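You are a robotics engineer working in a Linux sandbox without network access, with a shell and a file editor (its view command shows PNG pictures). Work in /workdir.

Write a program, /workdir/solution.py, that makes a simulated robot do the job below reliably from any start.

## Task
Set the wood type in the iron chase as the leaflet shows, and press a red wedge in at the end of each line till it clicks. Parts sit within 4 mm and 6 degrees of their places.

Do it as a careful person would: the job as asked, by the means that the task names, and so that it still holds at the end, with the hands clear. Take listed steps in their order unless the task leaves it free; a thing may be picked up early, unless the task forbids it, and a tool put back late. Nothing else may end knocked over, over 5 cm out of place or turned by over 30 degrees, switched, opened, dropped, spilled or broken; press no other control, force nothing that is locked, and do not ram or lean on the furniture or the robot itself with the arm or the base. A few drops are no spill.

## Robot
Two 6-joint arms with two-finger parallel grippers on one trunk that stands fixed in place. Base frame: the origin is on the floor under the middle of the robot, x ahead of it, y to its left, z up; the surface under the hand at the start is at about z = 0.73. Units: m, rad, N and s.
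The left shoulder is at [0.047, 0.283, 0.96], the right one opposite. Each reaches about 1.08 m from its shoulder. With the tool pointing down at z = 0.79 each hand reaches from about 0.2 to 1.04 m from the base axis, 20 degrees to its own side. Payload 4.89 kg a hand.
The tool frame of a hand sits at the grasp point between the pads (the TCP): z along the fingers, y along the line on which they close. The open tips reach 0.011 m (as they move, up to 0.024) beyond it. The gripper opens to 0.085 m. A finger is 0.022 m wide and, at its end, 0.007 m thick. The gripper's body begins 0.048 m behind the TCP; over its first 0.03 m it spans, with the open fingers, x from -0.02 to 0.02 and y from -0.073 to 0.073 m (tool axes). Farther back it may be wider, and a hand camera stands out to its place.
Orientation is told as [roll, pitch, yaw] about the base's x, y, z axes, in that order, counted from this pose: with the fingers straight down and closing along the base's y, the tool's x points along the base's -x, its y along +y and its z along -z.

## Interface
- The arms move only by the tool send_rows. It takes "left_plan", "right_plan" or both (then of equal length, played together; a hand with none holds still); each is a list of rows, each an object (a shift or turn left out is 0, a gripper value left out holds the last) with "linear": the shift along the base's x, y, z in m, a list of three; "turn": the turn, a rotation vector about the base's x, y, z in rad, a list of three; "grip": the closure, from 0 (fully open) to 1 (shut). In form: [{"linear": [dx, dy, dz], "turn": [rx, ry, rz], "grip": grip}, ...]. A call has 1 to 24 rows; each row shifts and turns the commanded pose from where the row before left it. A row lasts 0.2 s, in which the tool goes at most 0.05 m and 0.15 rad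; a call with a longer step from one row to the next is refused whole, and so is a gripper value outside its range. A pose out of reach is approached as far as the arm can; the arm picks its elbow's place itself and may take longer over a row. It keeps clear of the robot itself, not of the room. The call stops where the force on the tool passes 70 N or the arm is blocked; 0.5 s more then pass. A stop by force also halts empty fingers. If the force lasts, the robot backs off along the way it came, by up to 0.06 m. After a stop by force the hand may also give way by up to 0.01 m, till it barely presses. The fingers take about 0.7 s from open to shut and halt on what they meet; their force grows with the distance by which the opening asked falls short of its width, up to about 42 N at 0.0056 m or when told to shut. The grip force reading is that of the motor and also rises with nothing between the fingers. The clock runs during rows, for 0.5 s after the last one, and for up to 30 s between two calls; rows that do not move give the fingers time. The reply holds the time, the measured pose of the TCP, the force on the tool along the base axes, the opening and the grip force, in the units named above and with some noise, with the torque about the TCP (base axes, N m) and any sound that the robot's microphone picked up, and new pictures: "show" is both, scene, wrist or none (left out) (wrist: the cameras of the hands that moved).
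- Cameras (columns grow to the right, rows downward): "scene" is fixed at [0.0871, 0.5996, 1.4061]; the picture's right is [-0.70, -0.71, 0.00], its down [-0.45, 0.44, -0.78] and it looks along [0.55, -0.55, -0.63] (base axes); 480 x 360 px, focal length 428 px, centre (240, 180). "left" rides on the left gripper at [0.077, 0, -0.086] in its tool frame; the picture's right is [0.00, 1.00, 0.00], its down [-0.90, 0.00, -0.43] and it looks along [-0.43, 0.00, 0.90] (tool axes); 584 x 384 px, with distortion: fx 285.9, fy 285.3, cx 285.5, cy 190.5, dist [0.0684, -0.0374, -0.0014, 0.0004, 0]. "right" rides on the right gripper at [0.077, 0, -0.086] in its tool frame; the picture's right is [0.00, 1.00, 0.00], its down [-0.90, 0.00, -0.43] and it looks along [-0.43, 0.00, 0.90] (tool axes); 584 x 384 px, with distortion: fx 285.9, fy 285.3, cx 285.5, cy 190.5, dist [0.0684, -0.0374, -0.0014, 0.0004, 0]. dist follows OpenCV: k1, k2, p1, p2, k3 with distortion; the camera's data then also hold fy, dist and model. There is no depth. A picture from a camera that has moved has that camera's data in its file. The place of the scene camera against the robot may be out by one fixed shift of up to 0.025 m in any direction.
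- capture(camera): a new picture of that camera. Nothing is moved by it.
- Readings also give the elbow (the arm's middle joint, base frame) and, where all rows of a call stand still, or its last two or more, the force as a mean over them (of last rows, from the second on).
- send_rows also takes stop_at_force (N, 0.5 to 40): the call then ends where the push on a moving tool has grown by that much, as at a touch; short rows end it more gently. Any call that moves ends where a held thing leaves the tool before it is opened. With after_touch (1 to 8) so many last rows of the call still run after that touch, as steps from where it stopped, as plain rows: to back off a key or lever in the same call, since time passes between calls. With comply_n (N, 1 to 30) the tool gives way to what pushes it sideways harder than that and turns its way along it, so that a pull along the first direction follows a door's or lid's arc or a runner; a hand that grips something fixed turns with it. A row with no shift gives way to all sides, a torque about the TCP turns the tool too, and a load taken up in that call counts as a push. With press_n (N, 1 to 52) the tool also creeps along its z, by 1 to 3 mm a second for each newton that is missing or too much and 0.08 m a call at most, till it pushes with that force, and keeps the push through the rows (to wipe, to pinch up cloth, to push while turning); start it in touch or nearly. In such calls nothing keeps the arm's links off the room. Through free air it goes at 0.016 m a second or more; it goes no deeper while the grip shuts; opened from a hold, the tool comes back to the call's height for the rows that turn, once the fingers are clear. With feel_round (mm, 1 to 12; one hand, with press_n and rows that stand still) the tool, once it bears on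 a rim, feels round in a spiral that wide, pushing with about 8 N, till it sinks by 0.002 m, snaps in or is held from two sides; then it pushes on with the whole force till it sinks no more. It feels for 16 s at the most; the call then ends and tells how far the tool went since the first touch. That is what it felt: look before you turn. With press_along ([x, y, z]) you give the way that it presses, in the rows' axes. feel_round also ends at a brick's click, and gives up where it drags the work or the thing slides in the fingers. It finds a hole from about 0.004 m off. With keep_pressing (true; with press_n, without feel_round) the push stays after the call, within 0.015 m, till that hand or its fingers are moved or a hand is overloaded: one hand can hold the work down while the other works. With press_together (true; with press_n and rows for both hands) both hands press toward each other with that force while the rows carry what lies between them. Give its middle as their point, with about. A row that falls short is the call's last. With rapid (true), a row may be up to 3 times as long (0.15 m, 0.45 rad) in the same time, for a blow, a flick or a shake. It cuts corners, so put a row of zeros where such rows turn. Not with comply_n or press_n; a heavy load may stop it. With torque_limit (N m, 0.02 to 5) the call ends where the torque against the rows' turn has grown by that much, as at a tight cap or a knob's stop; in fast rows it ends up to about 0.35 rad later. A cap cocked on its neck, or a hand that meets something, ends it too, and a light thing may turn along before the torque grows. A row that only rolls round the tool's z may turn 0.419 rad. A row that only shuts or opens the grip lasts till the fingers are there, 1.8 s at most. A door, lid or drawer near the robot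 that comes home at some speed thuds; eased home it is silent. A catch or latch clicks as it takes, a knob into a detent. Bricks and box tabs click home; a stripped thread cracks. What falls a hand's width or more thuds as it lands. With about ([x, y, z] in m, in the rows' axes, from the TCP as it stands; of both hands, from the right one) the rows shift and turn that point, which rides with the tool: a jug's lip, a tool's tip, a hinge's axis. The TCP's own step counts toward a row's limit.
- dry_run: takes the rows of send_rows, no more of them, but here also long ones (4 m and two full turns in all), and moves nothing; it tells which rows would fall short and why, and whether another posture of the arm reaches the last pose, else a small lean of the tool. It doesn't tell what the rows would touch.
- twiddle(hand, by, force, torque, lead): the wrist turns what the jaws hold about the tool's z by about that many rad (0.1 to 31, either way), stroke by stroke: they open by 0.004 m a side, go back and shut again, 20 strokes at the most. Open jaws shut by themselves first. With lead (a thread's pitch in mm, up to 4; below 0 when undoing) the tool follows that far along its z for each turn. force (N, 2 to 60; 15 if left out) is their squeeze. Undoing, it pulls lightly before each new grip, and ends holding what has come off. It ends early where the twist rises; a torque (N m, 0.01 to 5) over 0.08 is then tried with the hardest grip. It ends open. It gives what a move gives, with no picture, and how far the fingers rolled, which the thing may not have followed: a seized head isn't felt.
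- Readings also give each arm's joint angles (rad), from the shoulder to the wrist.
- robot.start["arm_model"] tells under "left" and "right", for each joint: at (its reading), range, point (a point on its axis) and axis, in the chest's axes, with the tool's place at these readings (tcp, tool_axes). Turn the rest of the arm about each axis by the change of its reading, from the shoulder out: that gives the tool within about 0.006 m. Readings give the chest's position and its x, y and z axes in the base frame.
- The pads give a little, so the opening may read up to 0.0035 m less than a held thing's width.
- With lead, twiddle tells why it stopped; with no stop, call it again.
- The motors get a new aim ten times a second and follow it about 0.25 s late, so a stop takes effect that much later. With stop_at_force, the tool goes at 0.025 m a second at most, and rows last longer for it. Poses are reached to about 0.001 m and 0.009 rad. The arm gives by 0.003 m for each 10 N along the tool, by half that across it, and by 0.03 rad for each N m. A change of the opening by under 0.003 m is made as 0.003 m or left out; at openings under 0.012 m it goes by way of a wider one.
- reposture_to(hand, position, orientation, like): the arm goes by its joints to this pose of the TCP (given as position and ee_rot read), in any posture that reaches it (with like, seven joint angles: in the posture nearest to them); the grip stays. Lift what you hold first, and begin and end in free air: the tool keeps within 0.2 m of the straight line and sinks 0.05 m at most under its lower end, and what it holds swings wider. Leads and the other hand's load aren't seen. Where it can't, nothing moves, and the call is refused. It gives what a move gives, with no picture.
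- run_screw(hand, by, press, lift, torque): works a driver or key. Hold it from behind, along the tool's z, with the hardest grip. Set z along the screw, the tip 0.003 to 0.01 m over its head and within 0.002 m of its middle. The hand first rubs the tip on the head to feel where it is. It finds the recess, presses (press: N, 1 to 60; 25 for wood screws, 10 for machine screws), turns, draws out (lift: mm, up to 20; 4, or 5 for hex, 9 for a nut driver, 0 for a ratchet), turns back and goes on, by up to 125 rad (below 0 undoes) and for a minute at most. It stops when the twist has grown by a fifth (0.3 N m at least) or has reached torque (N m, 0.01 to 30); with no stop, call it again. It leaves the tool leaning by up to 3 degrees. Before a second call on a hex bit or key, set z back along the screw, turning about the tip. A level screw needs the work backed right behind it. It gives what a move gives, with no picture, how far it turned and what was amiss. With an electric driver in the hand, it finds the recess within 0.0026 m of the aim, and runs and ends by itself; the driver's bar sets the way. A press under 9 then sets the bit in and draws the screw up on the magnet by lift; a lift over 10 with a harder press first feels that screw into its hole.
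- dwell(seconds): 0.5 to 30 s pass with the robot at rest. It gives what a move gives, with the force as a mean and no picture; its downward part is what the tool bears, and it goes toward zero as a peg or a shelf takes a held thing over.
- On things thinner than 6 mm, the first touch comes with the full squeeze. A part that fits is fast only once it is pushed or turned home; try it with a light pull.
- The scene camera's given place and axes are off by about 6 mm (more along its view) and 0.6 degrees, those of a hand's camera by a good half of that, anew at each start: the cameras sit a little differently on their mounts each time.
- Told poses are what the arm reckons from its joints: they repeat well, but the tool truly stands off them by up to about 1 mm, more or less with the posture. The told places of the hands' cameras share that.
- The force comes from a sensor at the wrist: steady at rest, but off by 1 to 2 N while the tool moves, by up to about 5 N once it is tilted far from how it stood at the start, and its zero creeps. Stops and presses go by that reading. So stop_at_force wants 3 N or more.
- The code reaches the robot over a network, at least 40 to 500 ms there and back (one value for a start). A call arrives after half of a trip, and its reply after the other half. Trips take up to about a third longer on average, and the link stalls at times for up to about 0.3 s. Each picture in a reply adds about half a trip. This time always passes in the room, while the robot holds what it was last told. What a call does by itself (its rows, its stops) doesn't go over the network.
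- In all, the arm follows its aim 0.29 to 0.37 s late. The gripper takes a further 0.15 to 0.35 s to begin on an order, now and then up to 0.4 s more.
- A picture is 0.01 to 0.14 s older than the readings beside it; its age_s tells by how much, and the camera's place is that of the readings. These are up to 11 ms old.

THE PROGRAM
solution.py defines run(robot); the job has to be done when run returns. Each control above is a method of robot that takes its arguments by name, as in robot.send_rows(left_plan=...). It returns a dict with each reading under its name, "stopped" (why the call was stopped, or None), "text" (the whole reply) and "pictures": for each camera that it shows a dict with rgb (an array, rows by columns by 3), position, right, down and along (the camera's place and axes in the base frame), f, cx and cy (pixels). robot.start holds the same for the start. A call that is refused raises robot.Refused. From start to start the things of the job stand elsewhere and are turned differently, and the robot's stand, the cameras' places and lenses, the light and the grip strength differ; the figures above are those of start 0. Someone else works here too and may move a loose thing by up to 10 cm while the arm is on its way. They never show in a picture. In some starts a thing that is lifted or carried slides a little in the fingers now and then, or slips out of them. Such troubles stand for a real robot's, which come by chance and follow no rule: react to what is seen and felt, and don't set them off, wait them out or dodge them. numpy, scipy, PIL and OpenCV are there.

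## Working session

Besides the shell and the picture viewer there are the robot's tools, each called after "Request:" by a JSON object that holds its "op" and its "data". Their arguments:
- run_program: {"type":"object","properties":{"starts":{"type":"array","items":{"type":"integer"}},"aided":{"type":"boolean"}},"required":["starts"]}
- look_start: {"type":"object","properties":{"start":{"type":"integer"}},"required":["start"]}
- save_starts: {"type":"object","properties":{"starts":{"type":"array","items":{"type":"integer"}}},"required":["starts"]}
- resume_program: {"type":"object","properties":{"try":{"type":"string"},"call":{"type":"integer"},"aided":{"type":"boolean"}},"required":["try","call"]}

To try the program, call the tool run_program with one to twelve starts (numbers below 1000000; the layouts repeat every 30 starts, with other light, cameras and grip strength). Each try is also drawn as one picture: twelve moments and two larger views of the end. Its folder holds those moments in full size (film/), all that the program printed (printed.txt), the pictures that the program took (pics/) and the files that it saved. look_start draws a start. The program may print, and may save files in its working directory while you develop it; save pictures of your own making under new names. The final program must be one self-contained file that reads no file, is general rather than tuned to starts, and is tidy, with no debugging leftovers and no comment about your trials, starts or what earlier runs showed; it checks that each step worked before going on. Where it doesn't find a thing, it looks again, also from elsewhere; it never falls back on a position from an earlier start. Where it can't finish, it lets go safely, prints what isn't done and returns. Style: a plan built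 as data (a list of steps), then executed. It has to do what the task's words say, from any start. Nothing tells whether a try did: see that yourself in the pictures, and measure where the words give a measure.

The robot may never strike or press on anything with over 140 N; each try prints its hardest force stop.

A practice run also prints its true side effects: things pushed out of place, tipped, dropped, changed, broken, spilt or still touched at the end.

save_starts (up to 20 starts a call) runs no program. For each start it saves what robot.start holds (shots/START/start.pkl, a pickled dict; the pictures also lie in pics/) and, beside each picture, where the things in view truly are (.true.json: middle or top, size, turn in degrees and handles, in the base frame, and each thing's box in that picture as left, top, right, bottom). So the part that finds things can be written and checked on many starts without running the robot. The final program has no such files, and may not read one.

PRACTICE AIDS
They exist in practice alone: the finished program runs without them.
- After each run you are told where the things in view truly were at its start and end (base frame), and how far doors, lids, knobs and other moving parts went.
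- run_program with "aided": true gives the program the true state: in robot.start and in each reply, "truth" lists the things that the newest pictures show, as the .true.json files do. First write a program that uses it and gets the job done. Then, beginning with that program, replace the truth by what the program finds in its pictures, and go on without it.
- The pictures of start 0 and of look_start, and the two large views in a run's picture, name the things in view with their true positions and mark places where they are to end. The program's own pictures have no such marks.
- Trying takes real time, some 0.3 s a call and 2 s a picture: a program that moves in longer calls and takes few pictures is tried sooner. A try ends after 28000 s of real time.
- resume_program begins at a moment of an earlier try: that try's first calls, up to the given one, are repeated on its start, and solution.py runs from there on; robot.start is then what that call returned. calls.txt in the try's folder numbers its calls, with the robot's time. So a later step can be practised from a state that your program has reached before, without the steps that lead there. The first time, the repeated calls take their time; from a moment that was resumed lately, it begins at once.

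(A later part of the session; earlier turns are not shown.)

View /workdir/runs/019_start68/film.png

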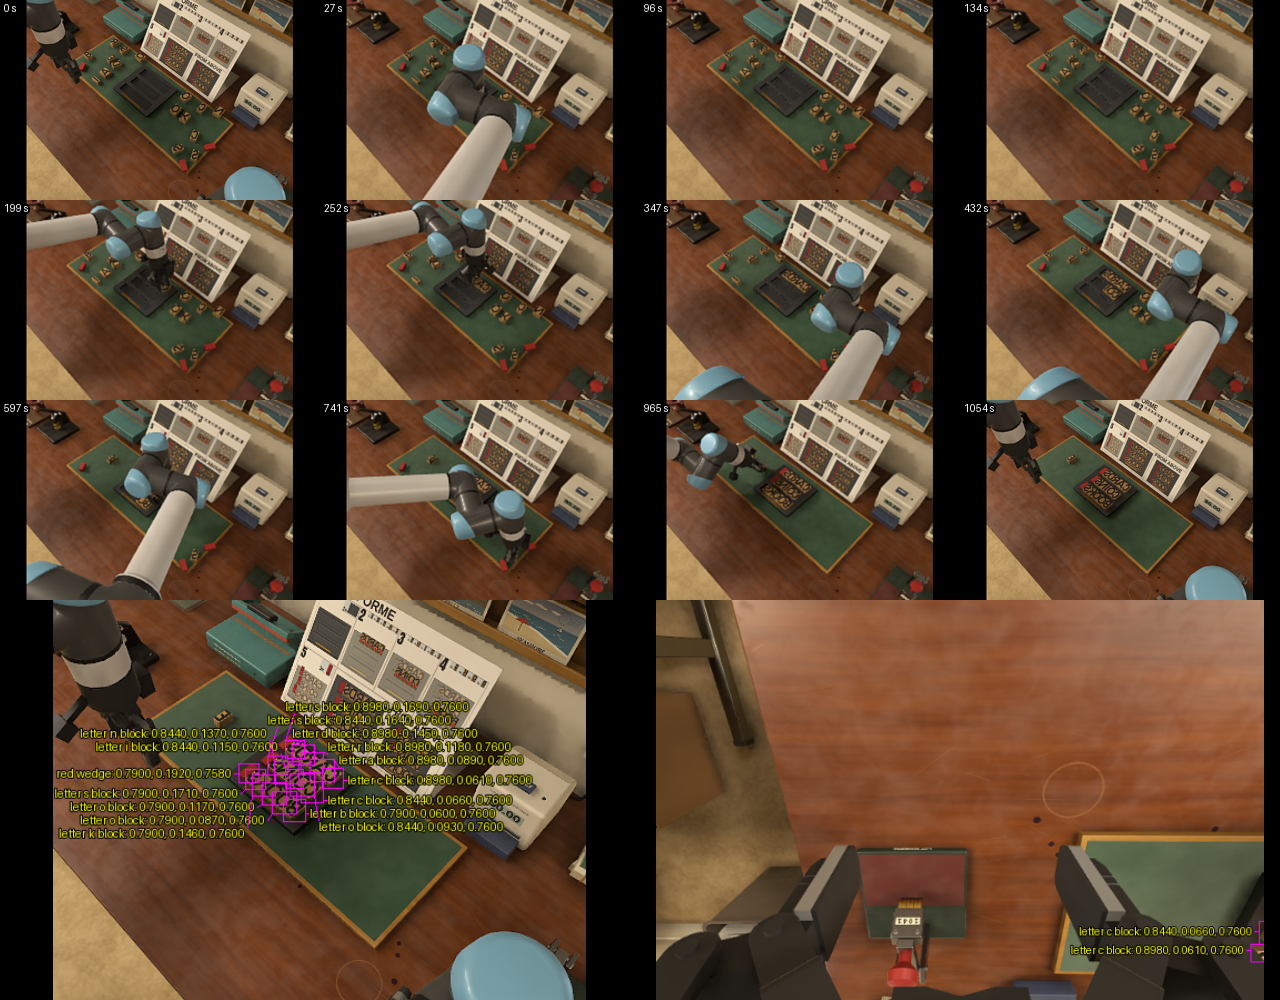

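```bash
cd /workdir; python3 - <<'E'
import glob,cv2,numpy as np
ims=[]
for s in (30,61,93,68,99,70,73,76,84,49,53,55):
    f=sorted(glob.glob(f'/workdir/runs/019_start{s}/pics/*.png'))
    im=cv2.imread(f[-2])[0:300,110:470].copy()
    cv2.putText(im,str(s),(4,22),0,0.8,(0,255,255),2); ims.append(im)
cv2.imwrite('/tmp/ends.png',np.vstack([np.hstack(ims[i:i+4]) for i in range(0,12,4)]))
E
head -5 runs/019_start68/calls.txt | cut -c1-250; for d in runs/019*; do echo $d snap=$(grep -ci 'snap\|click' $d/calls.txt) thud=$(grep -ci thud $d/calls.txt) left=$(grep -c 'left the tool' $d/calls.txt); done
```

```text
1 2.0 s send_rows
2 4.2 s send_rows
3 6.8 s send_rows
4 10.0 s send_rows
5 13.0 s send_rows
runs/019_start30 snap=0 thud=0 left=0
runs/019_start49 snap=0 thud=0 left=0
runs/019_start53 snap=0 thud=0 left=0
runs/019_start55 snap=0 thud=0 left=0
runs/019_start61 snap=0 thud=0 left=0
runs/019_start68 snap=0 thud=0 left=0
runs/019_start70 snap=0 thud=0 left=0
runs/019_start73 snap=0 thud=0 left=0
runs/019_start76 snap=0 thud=0 left=0
runs/019_start84 snap=0 thud=0 left=0
runs/019_start93 snap=0 thud=0 left=0
runs/019_start99 snap=0 thud=0 left=0
```

View /tmp/ends.png

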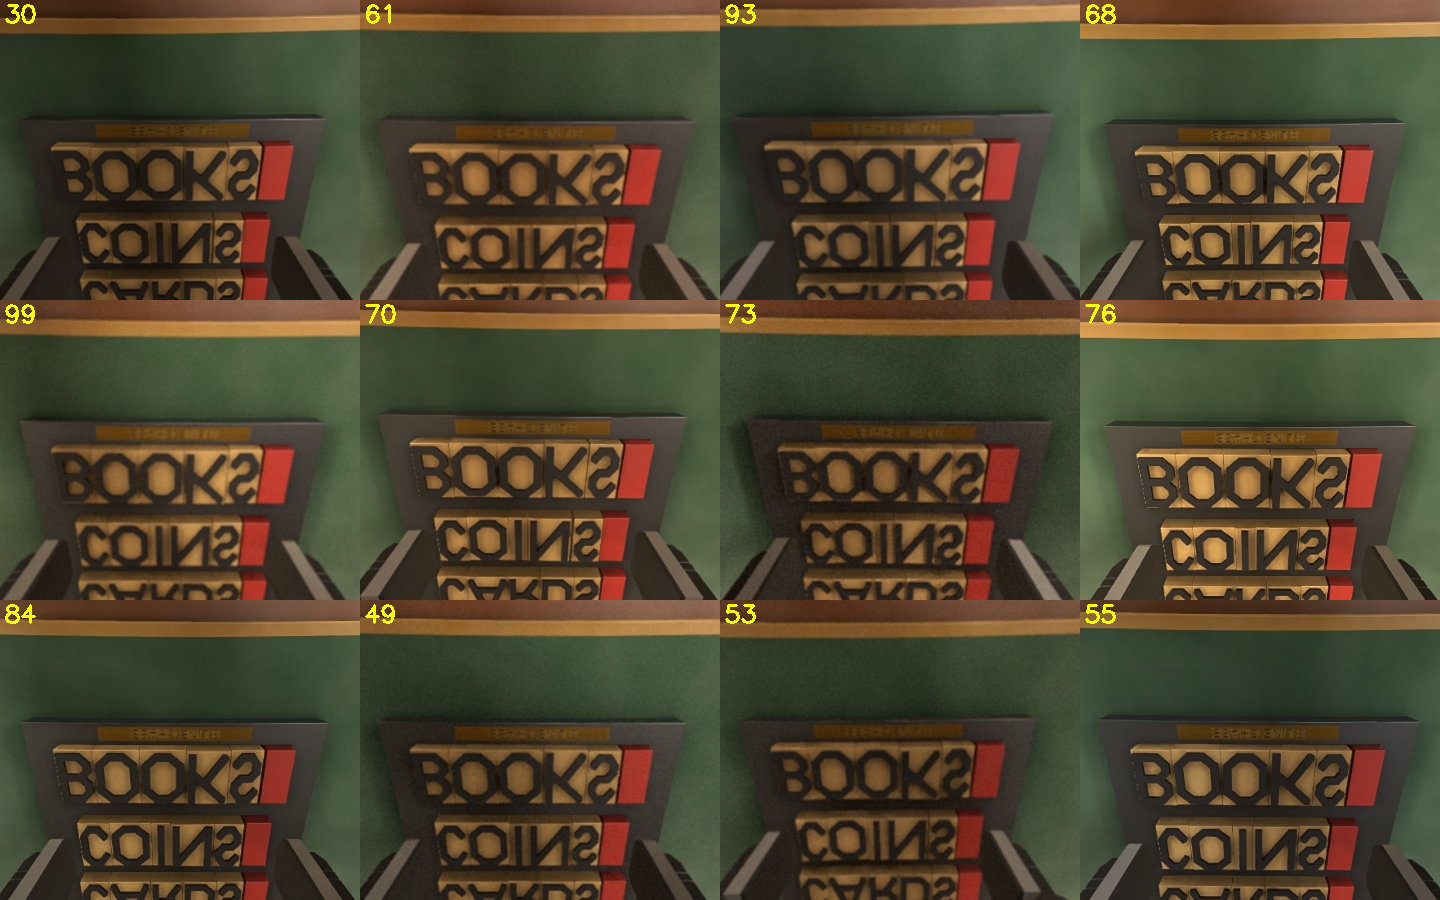

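```bash
cd /workdir; python3 - <<'E'
import glob,cv2,numpy as np
ims=[]
for s in (30,61,93,68,99,70,73,76,84,49,53,55):
    f=sorted(glob.glob(f'/workdir/runs/019_start{s}/pics/*.png'))
    im=cv2.imread(f[-1])[0:270,110:470].copy()
    cv2.putText(im,str(s),(4,22),0,0.8,(0,255,255),2); ims.append(im)
cv2.imwrite('/tmp/ends2.png',np.vstack([np.hstack(ims[i:i+4]) for i in range(0,12,4)]))
for s,(a,b,n) in {68:(66,90,'k'),76:(44,68,'c')}.items():
    f=sorted(glob.glob(f'/workdir/runs/019_start{s}/pics/*.png'))[a:b]; ims=[]
    for p in f:
        im=cv2.resize(cv2.imread(p)[20:340,112:472],None,fx=0.7,fy=0.7); cv2.putText(im,p.split('/')[-1][:5],(4,18),0,0.6,(0,255,255),2); ims.append(im)
    cv2.imwrite(f'/tmp/m_{n}.png',np.vstack([np.hstack(ims[i:i+6]) for i in range(0,24,6)]))
E
```

```text
(no output)
```

View /tmp/ends2.png

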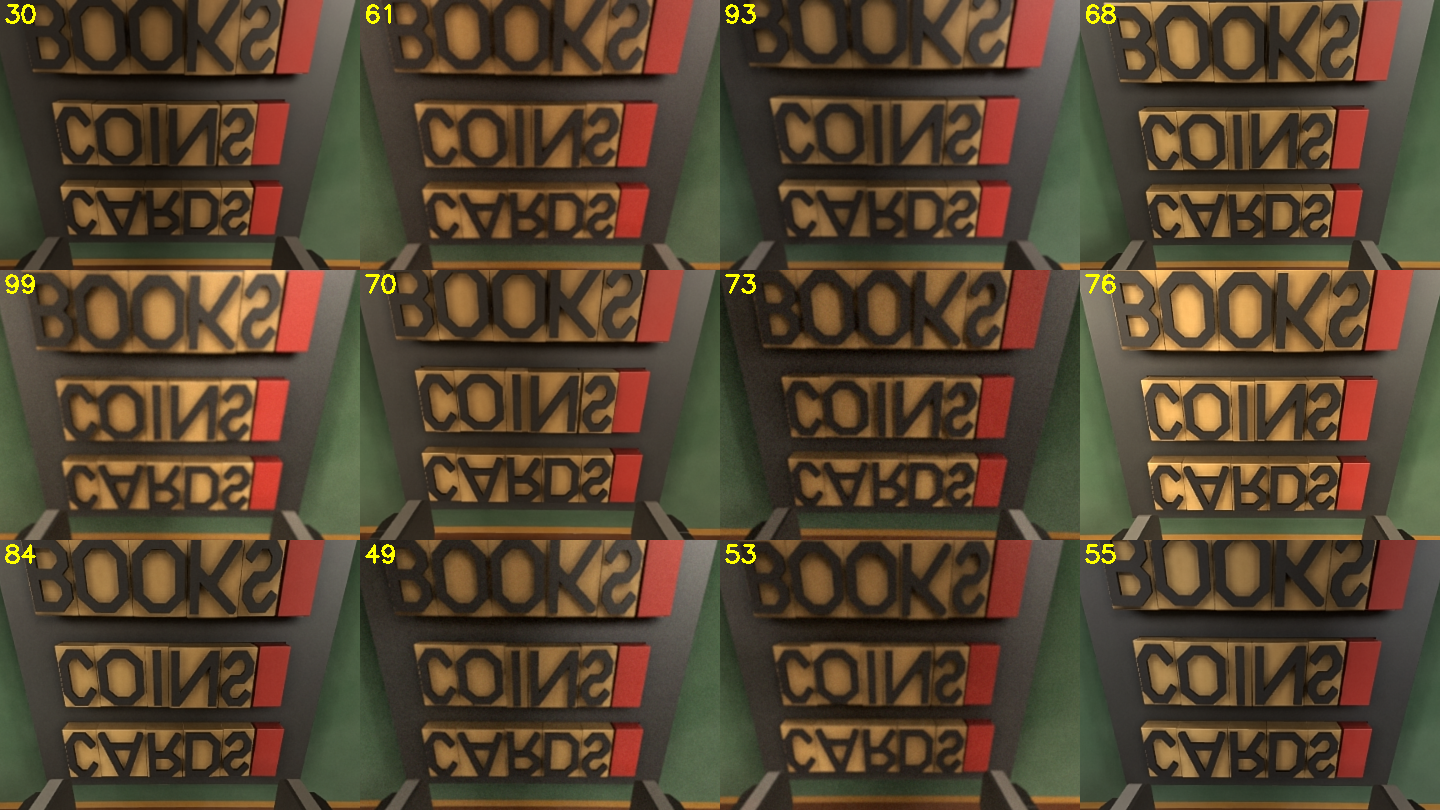

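View /tmp/m_k.png

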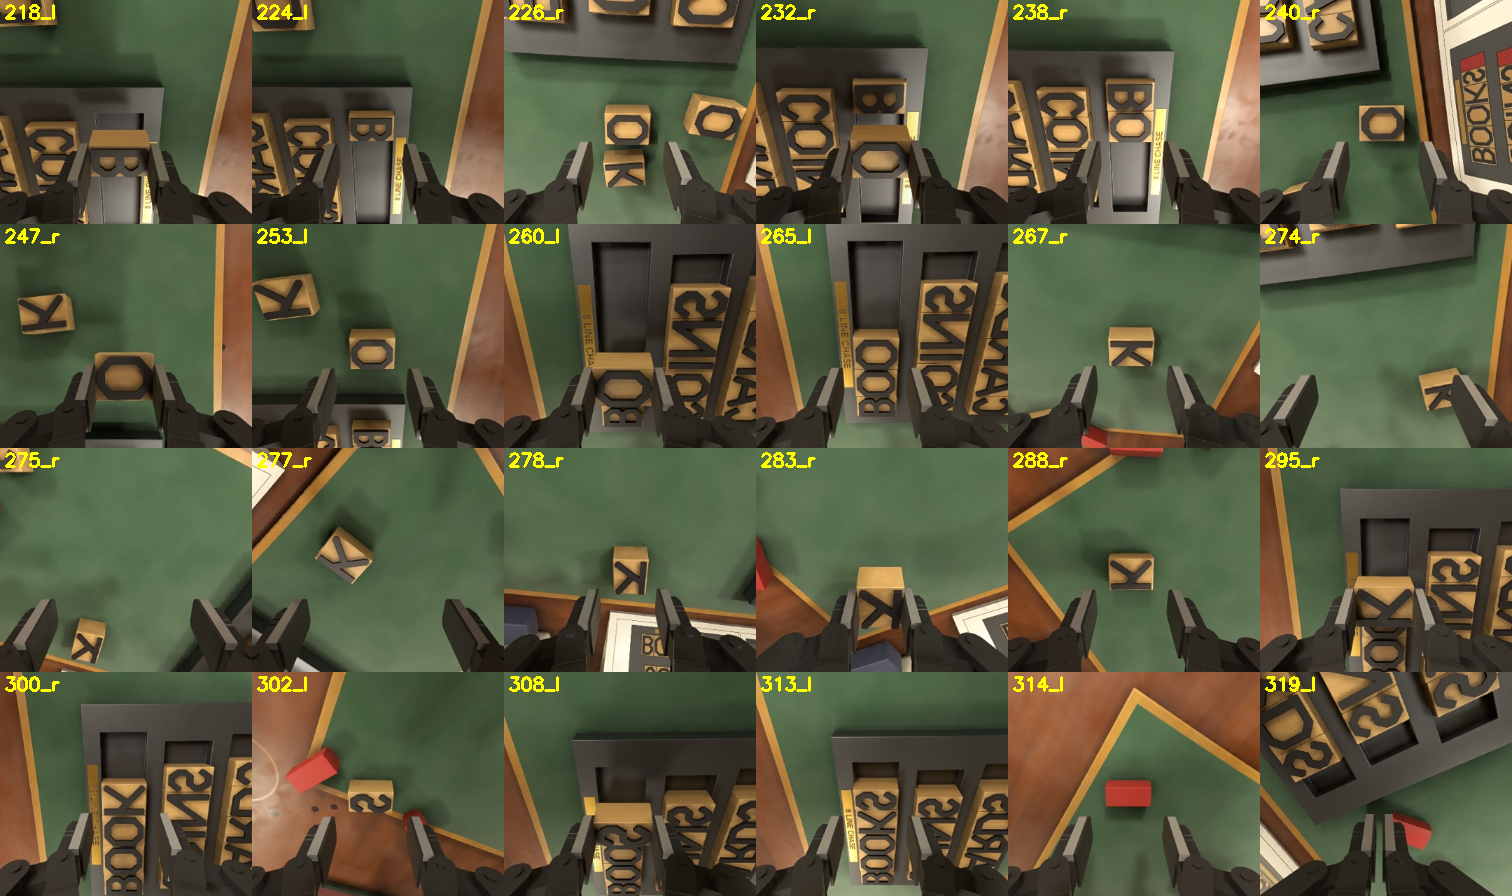

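View /tmp/m_c.png

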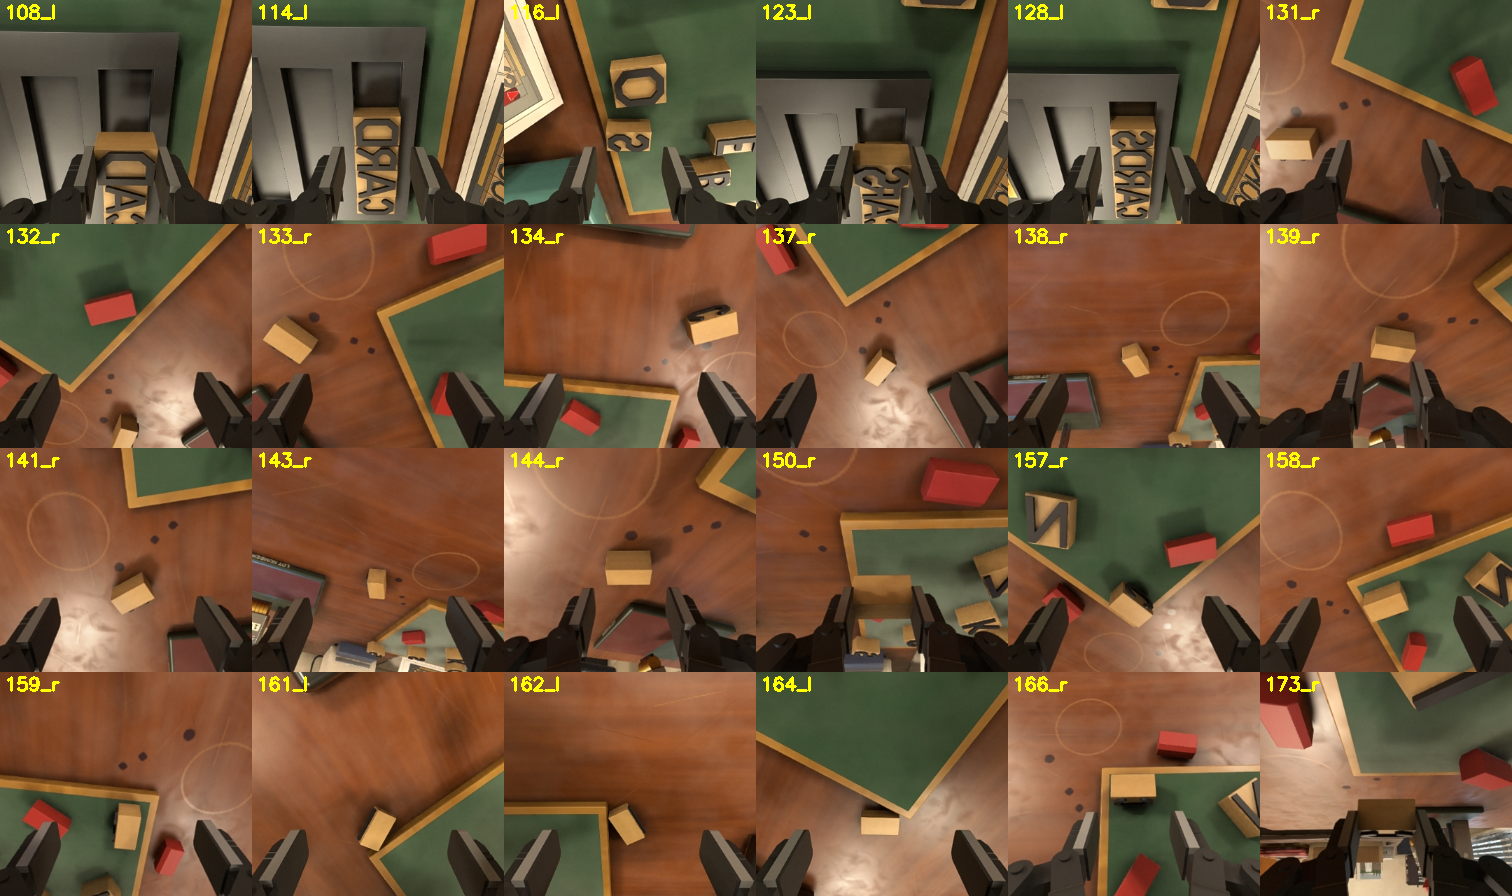

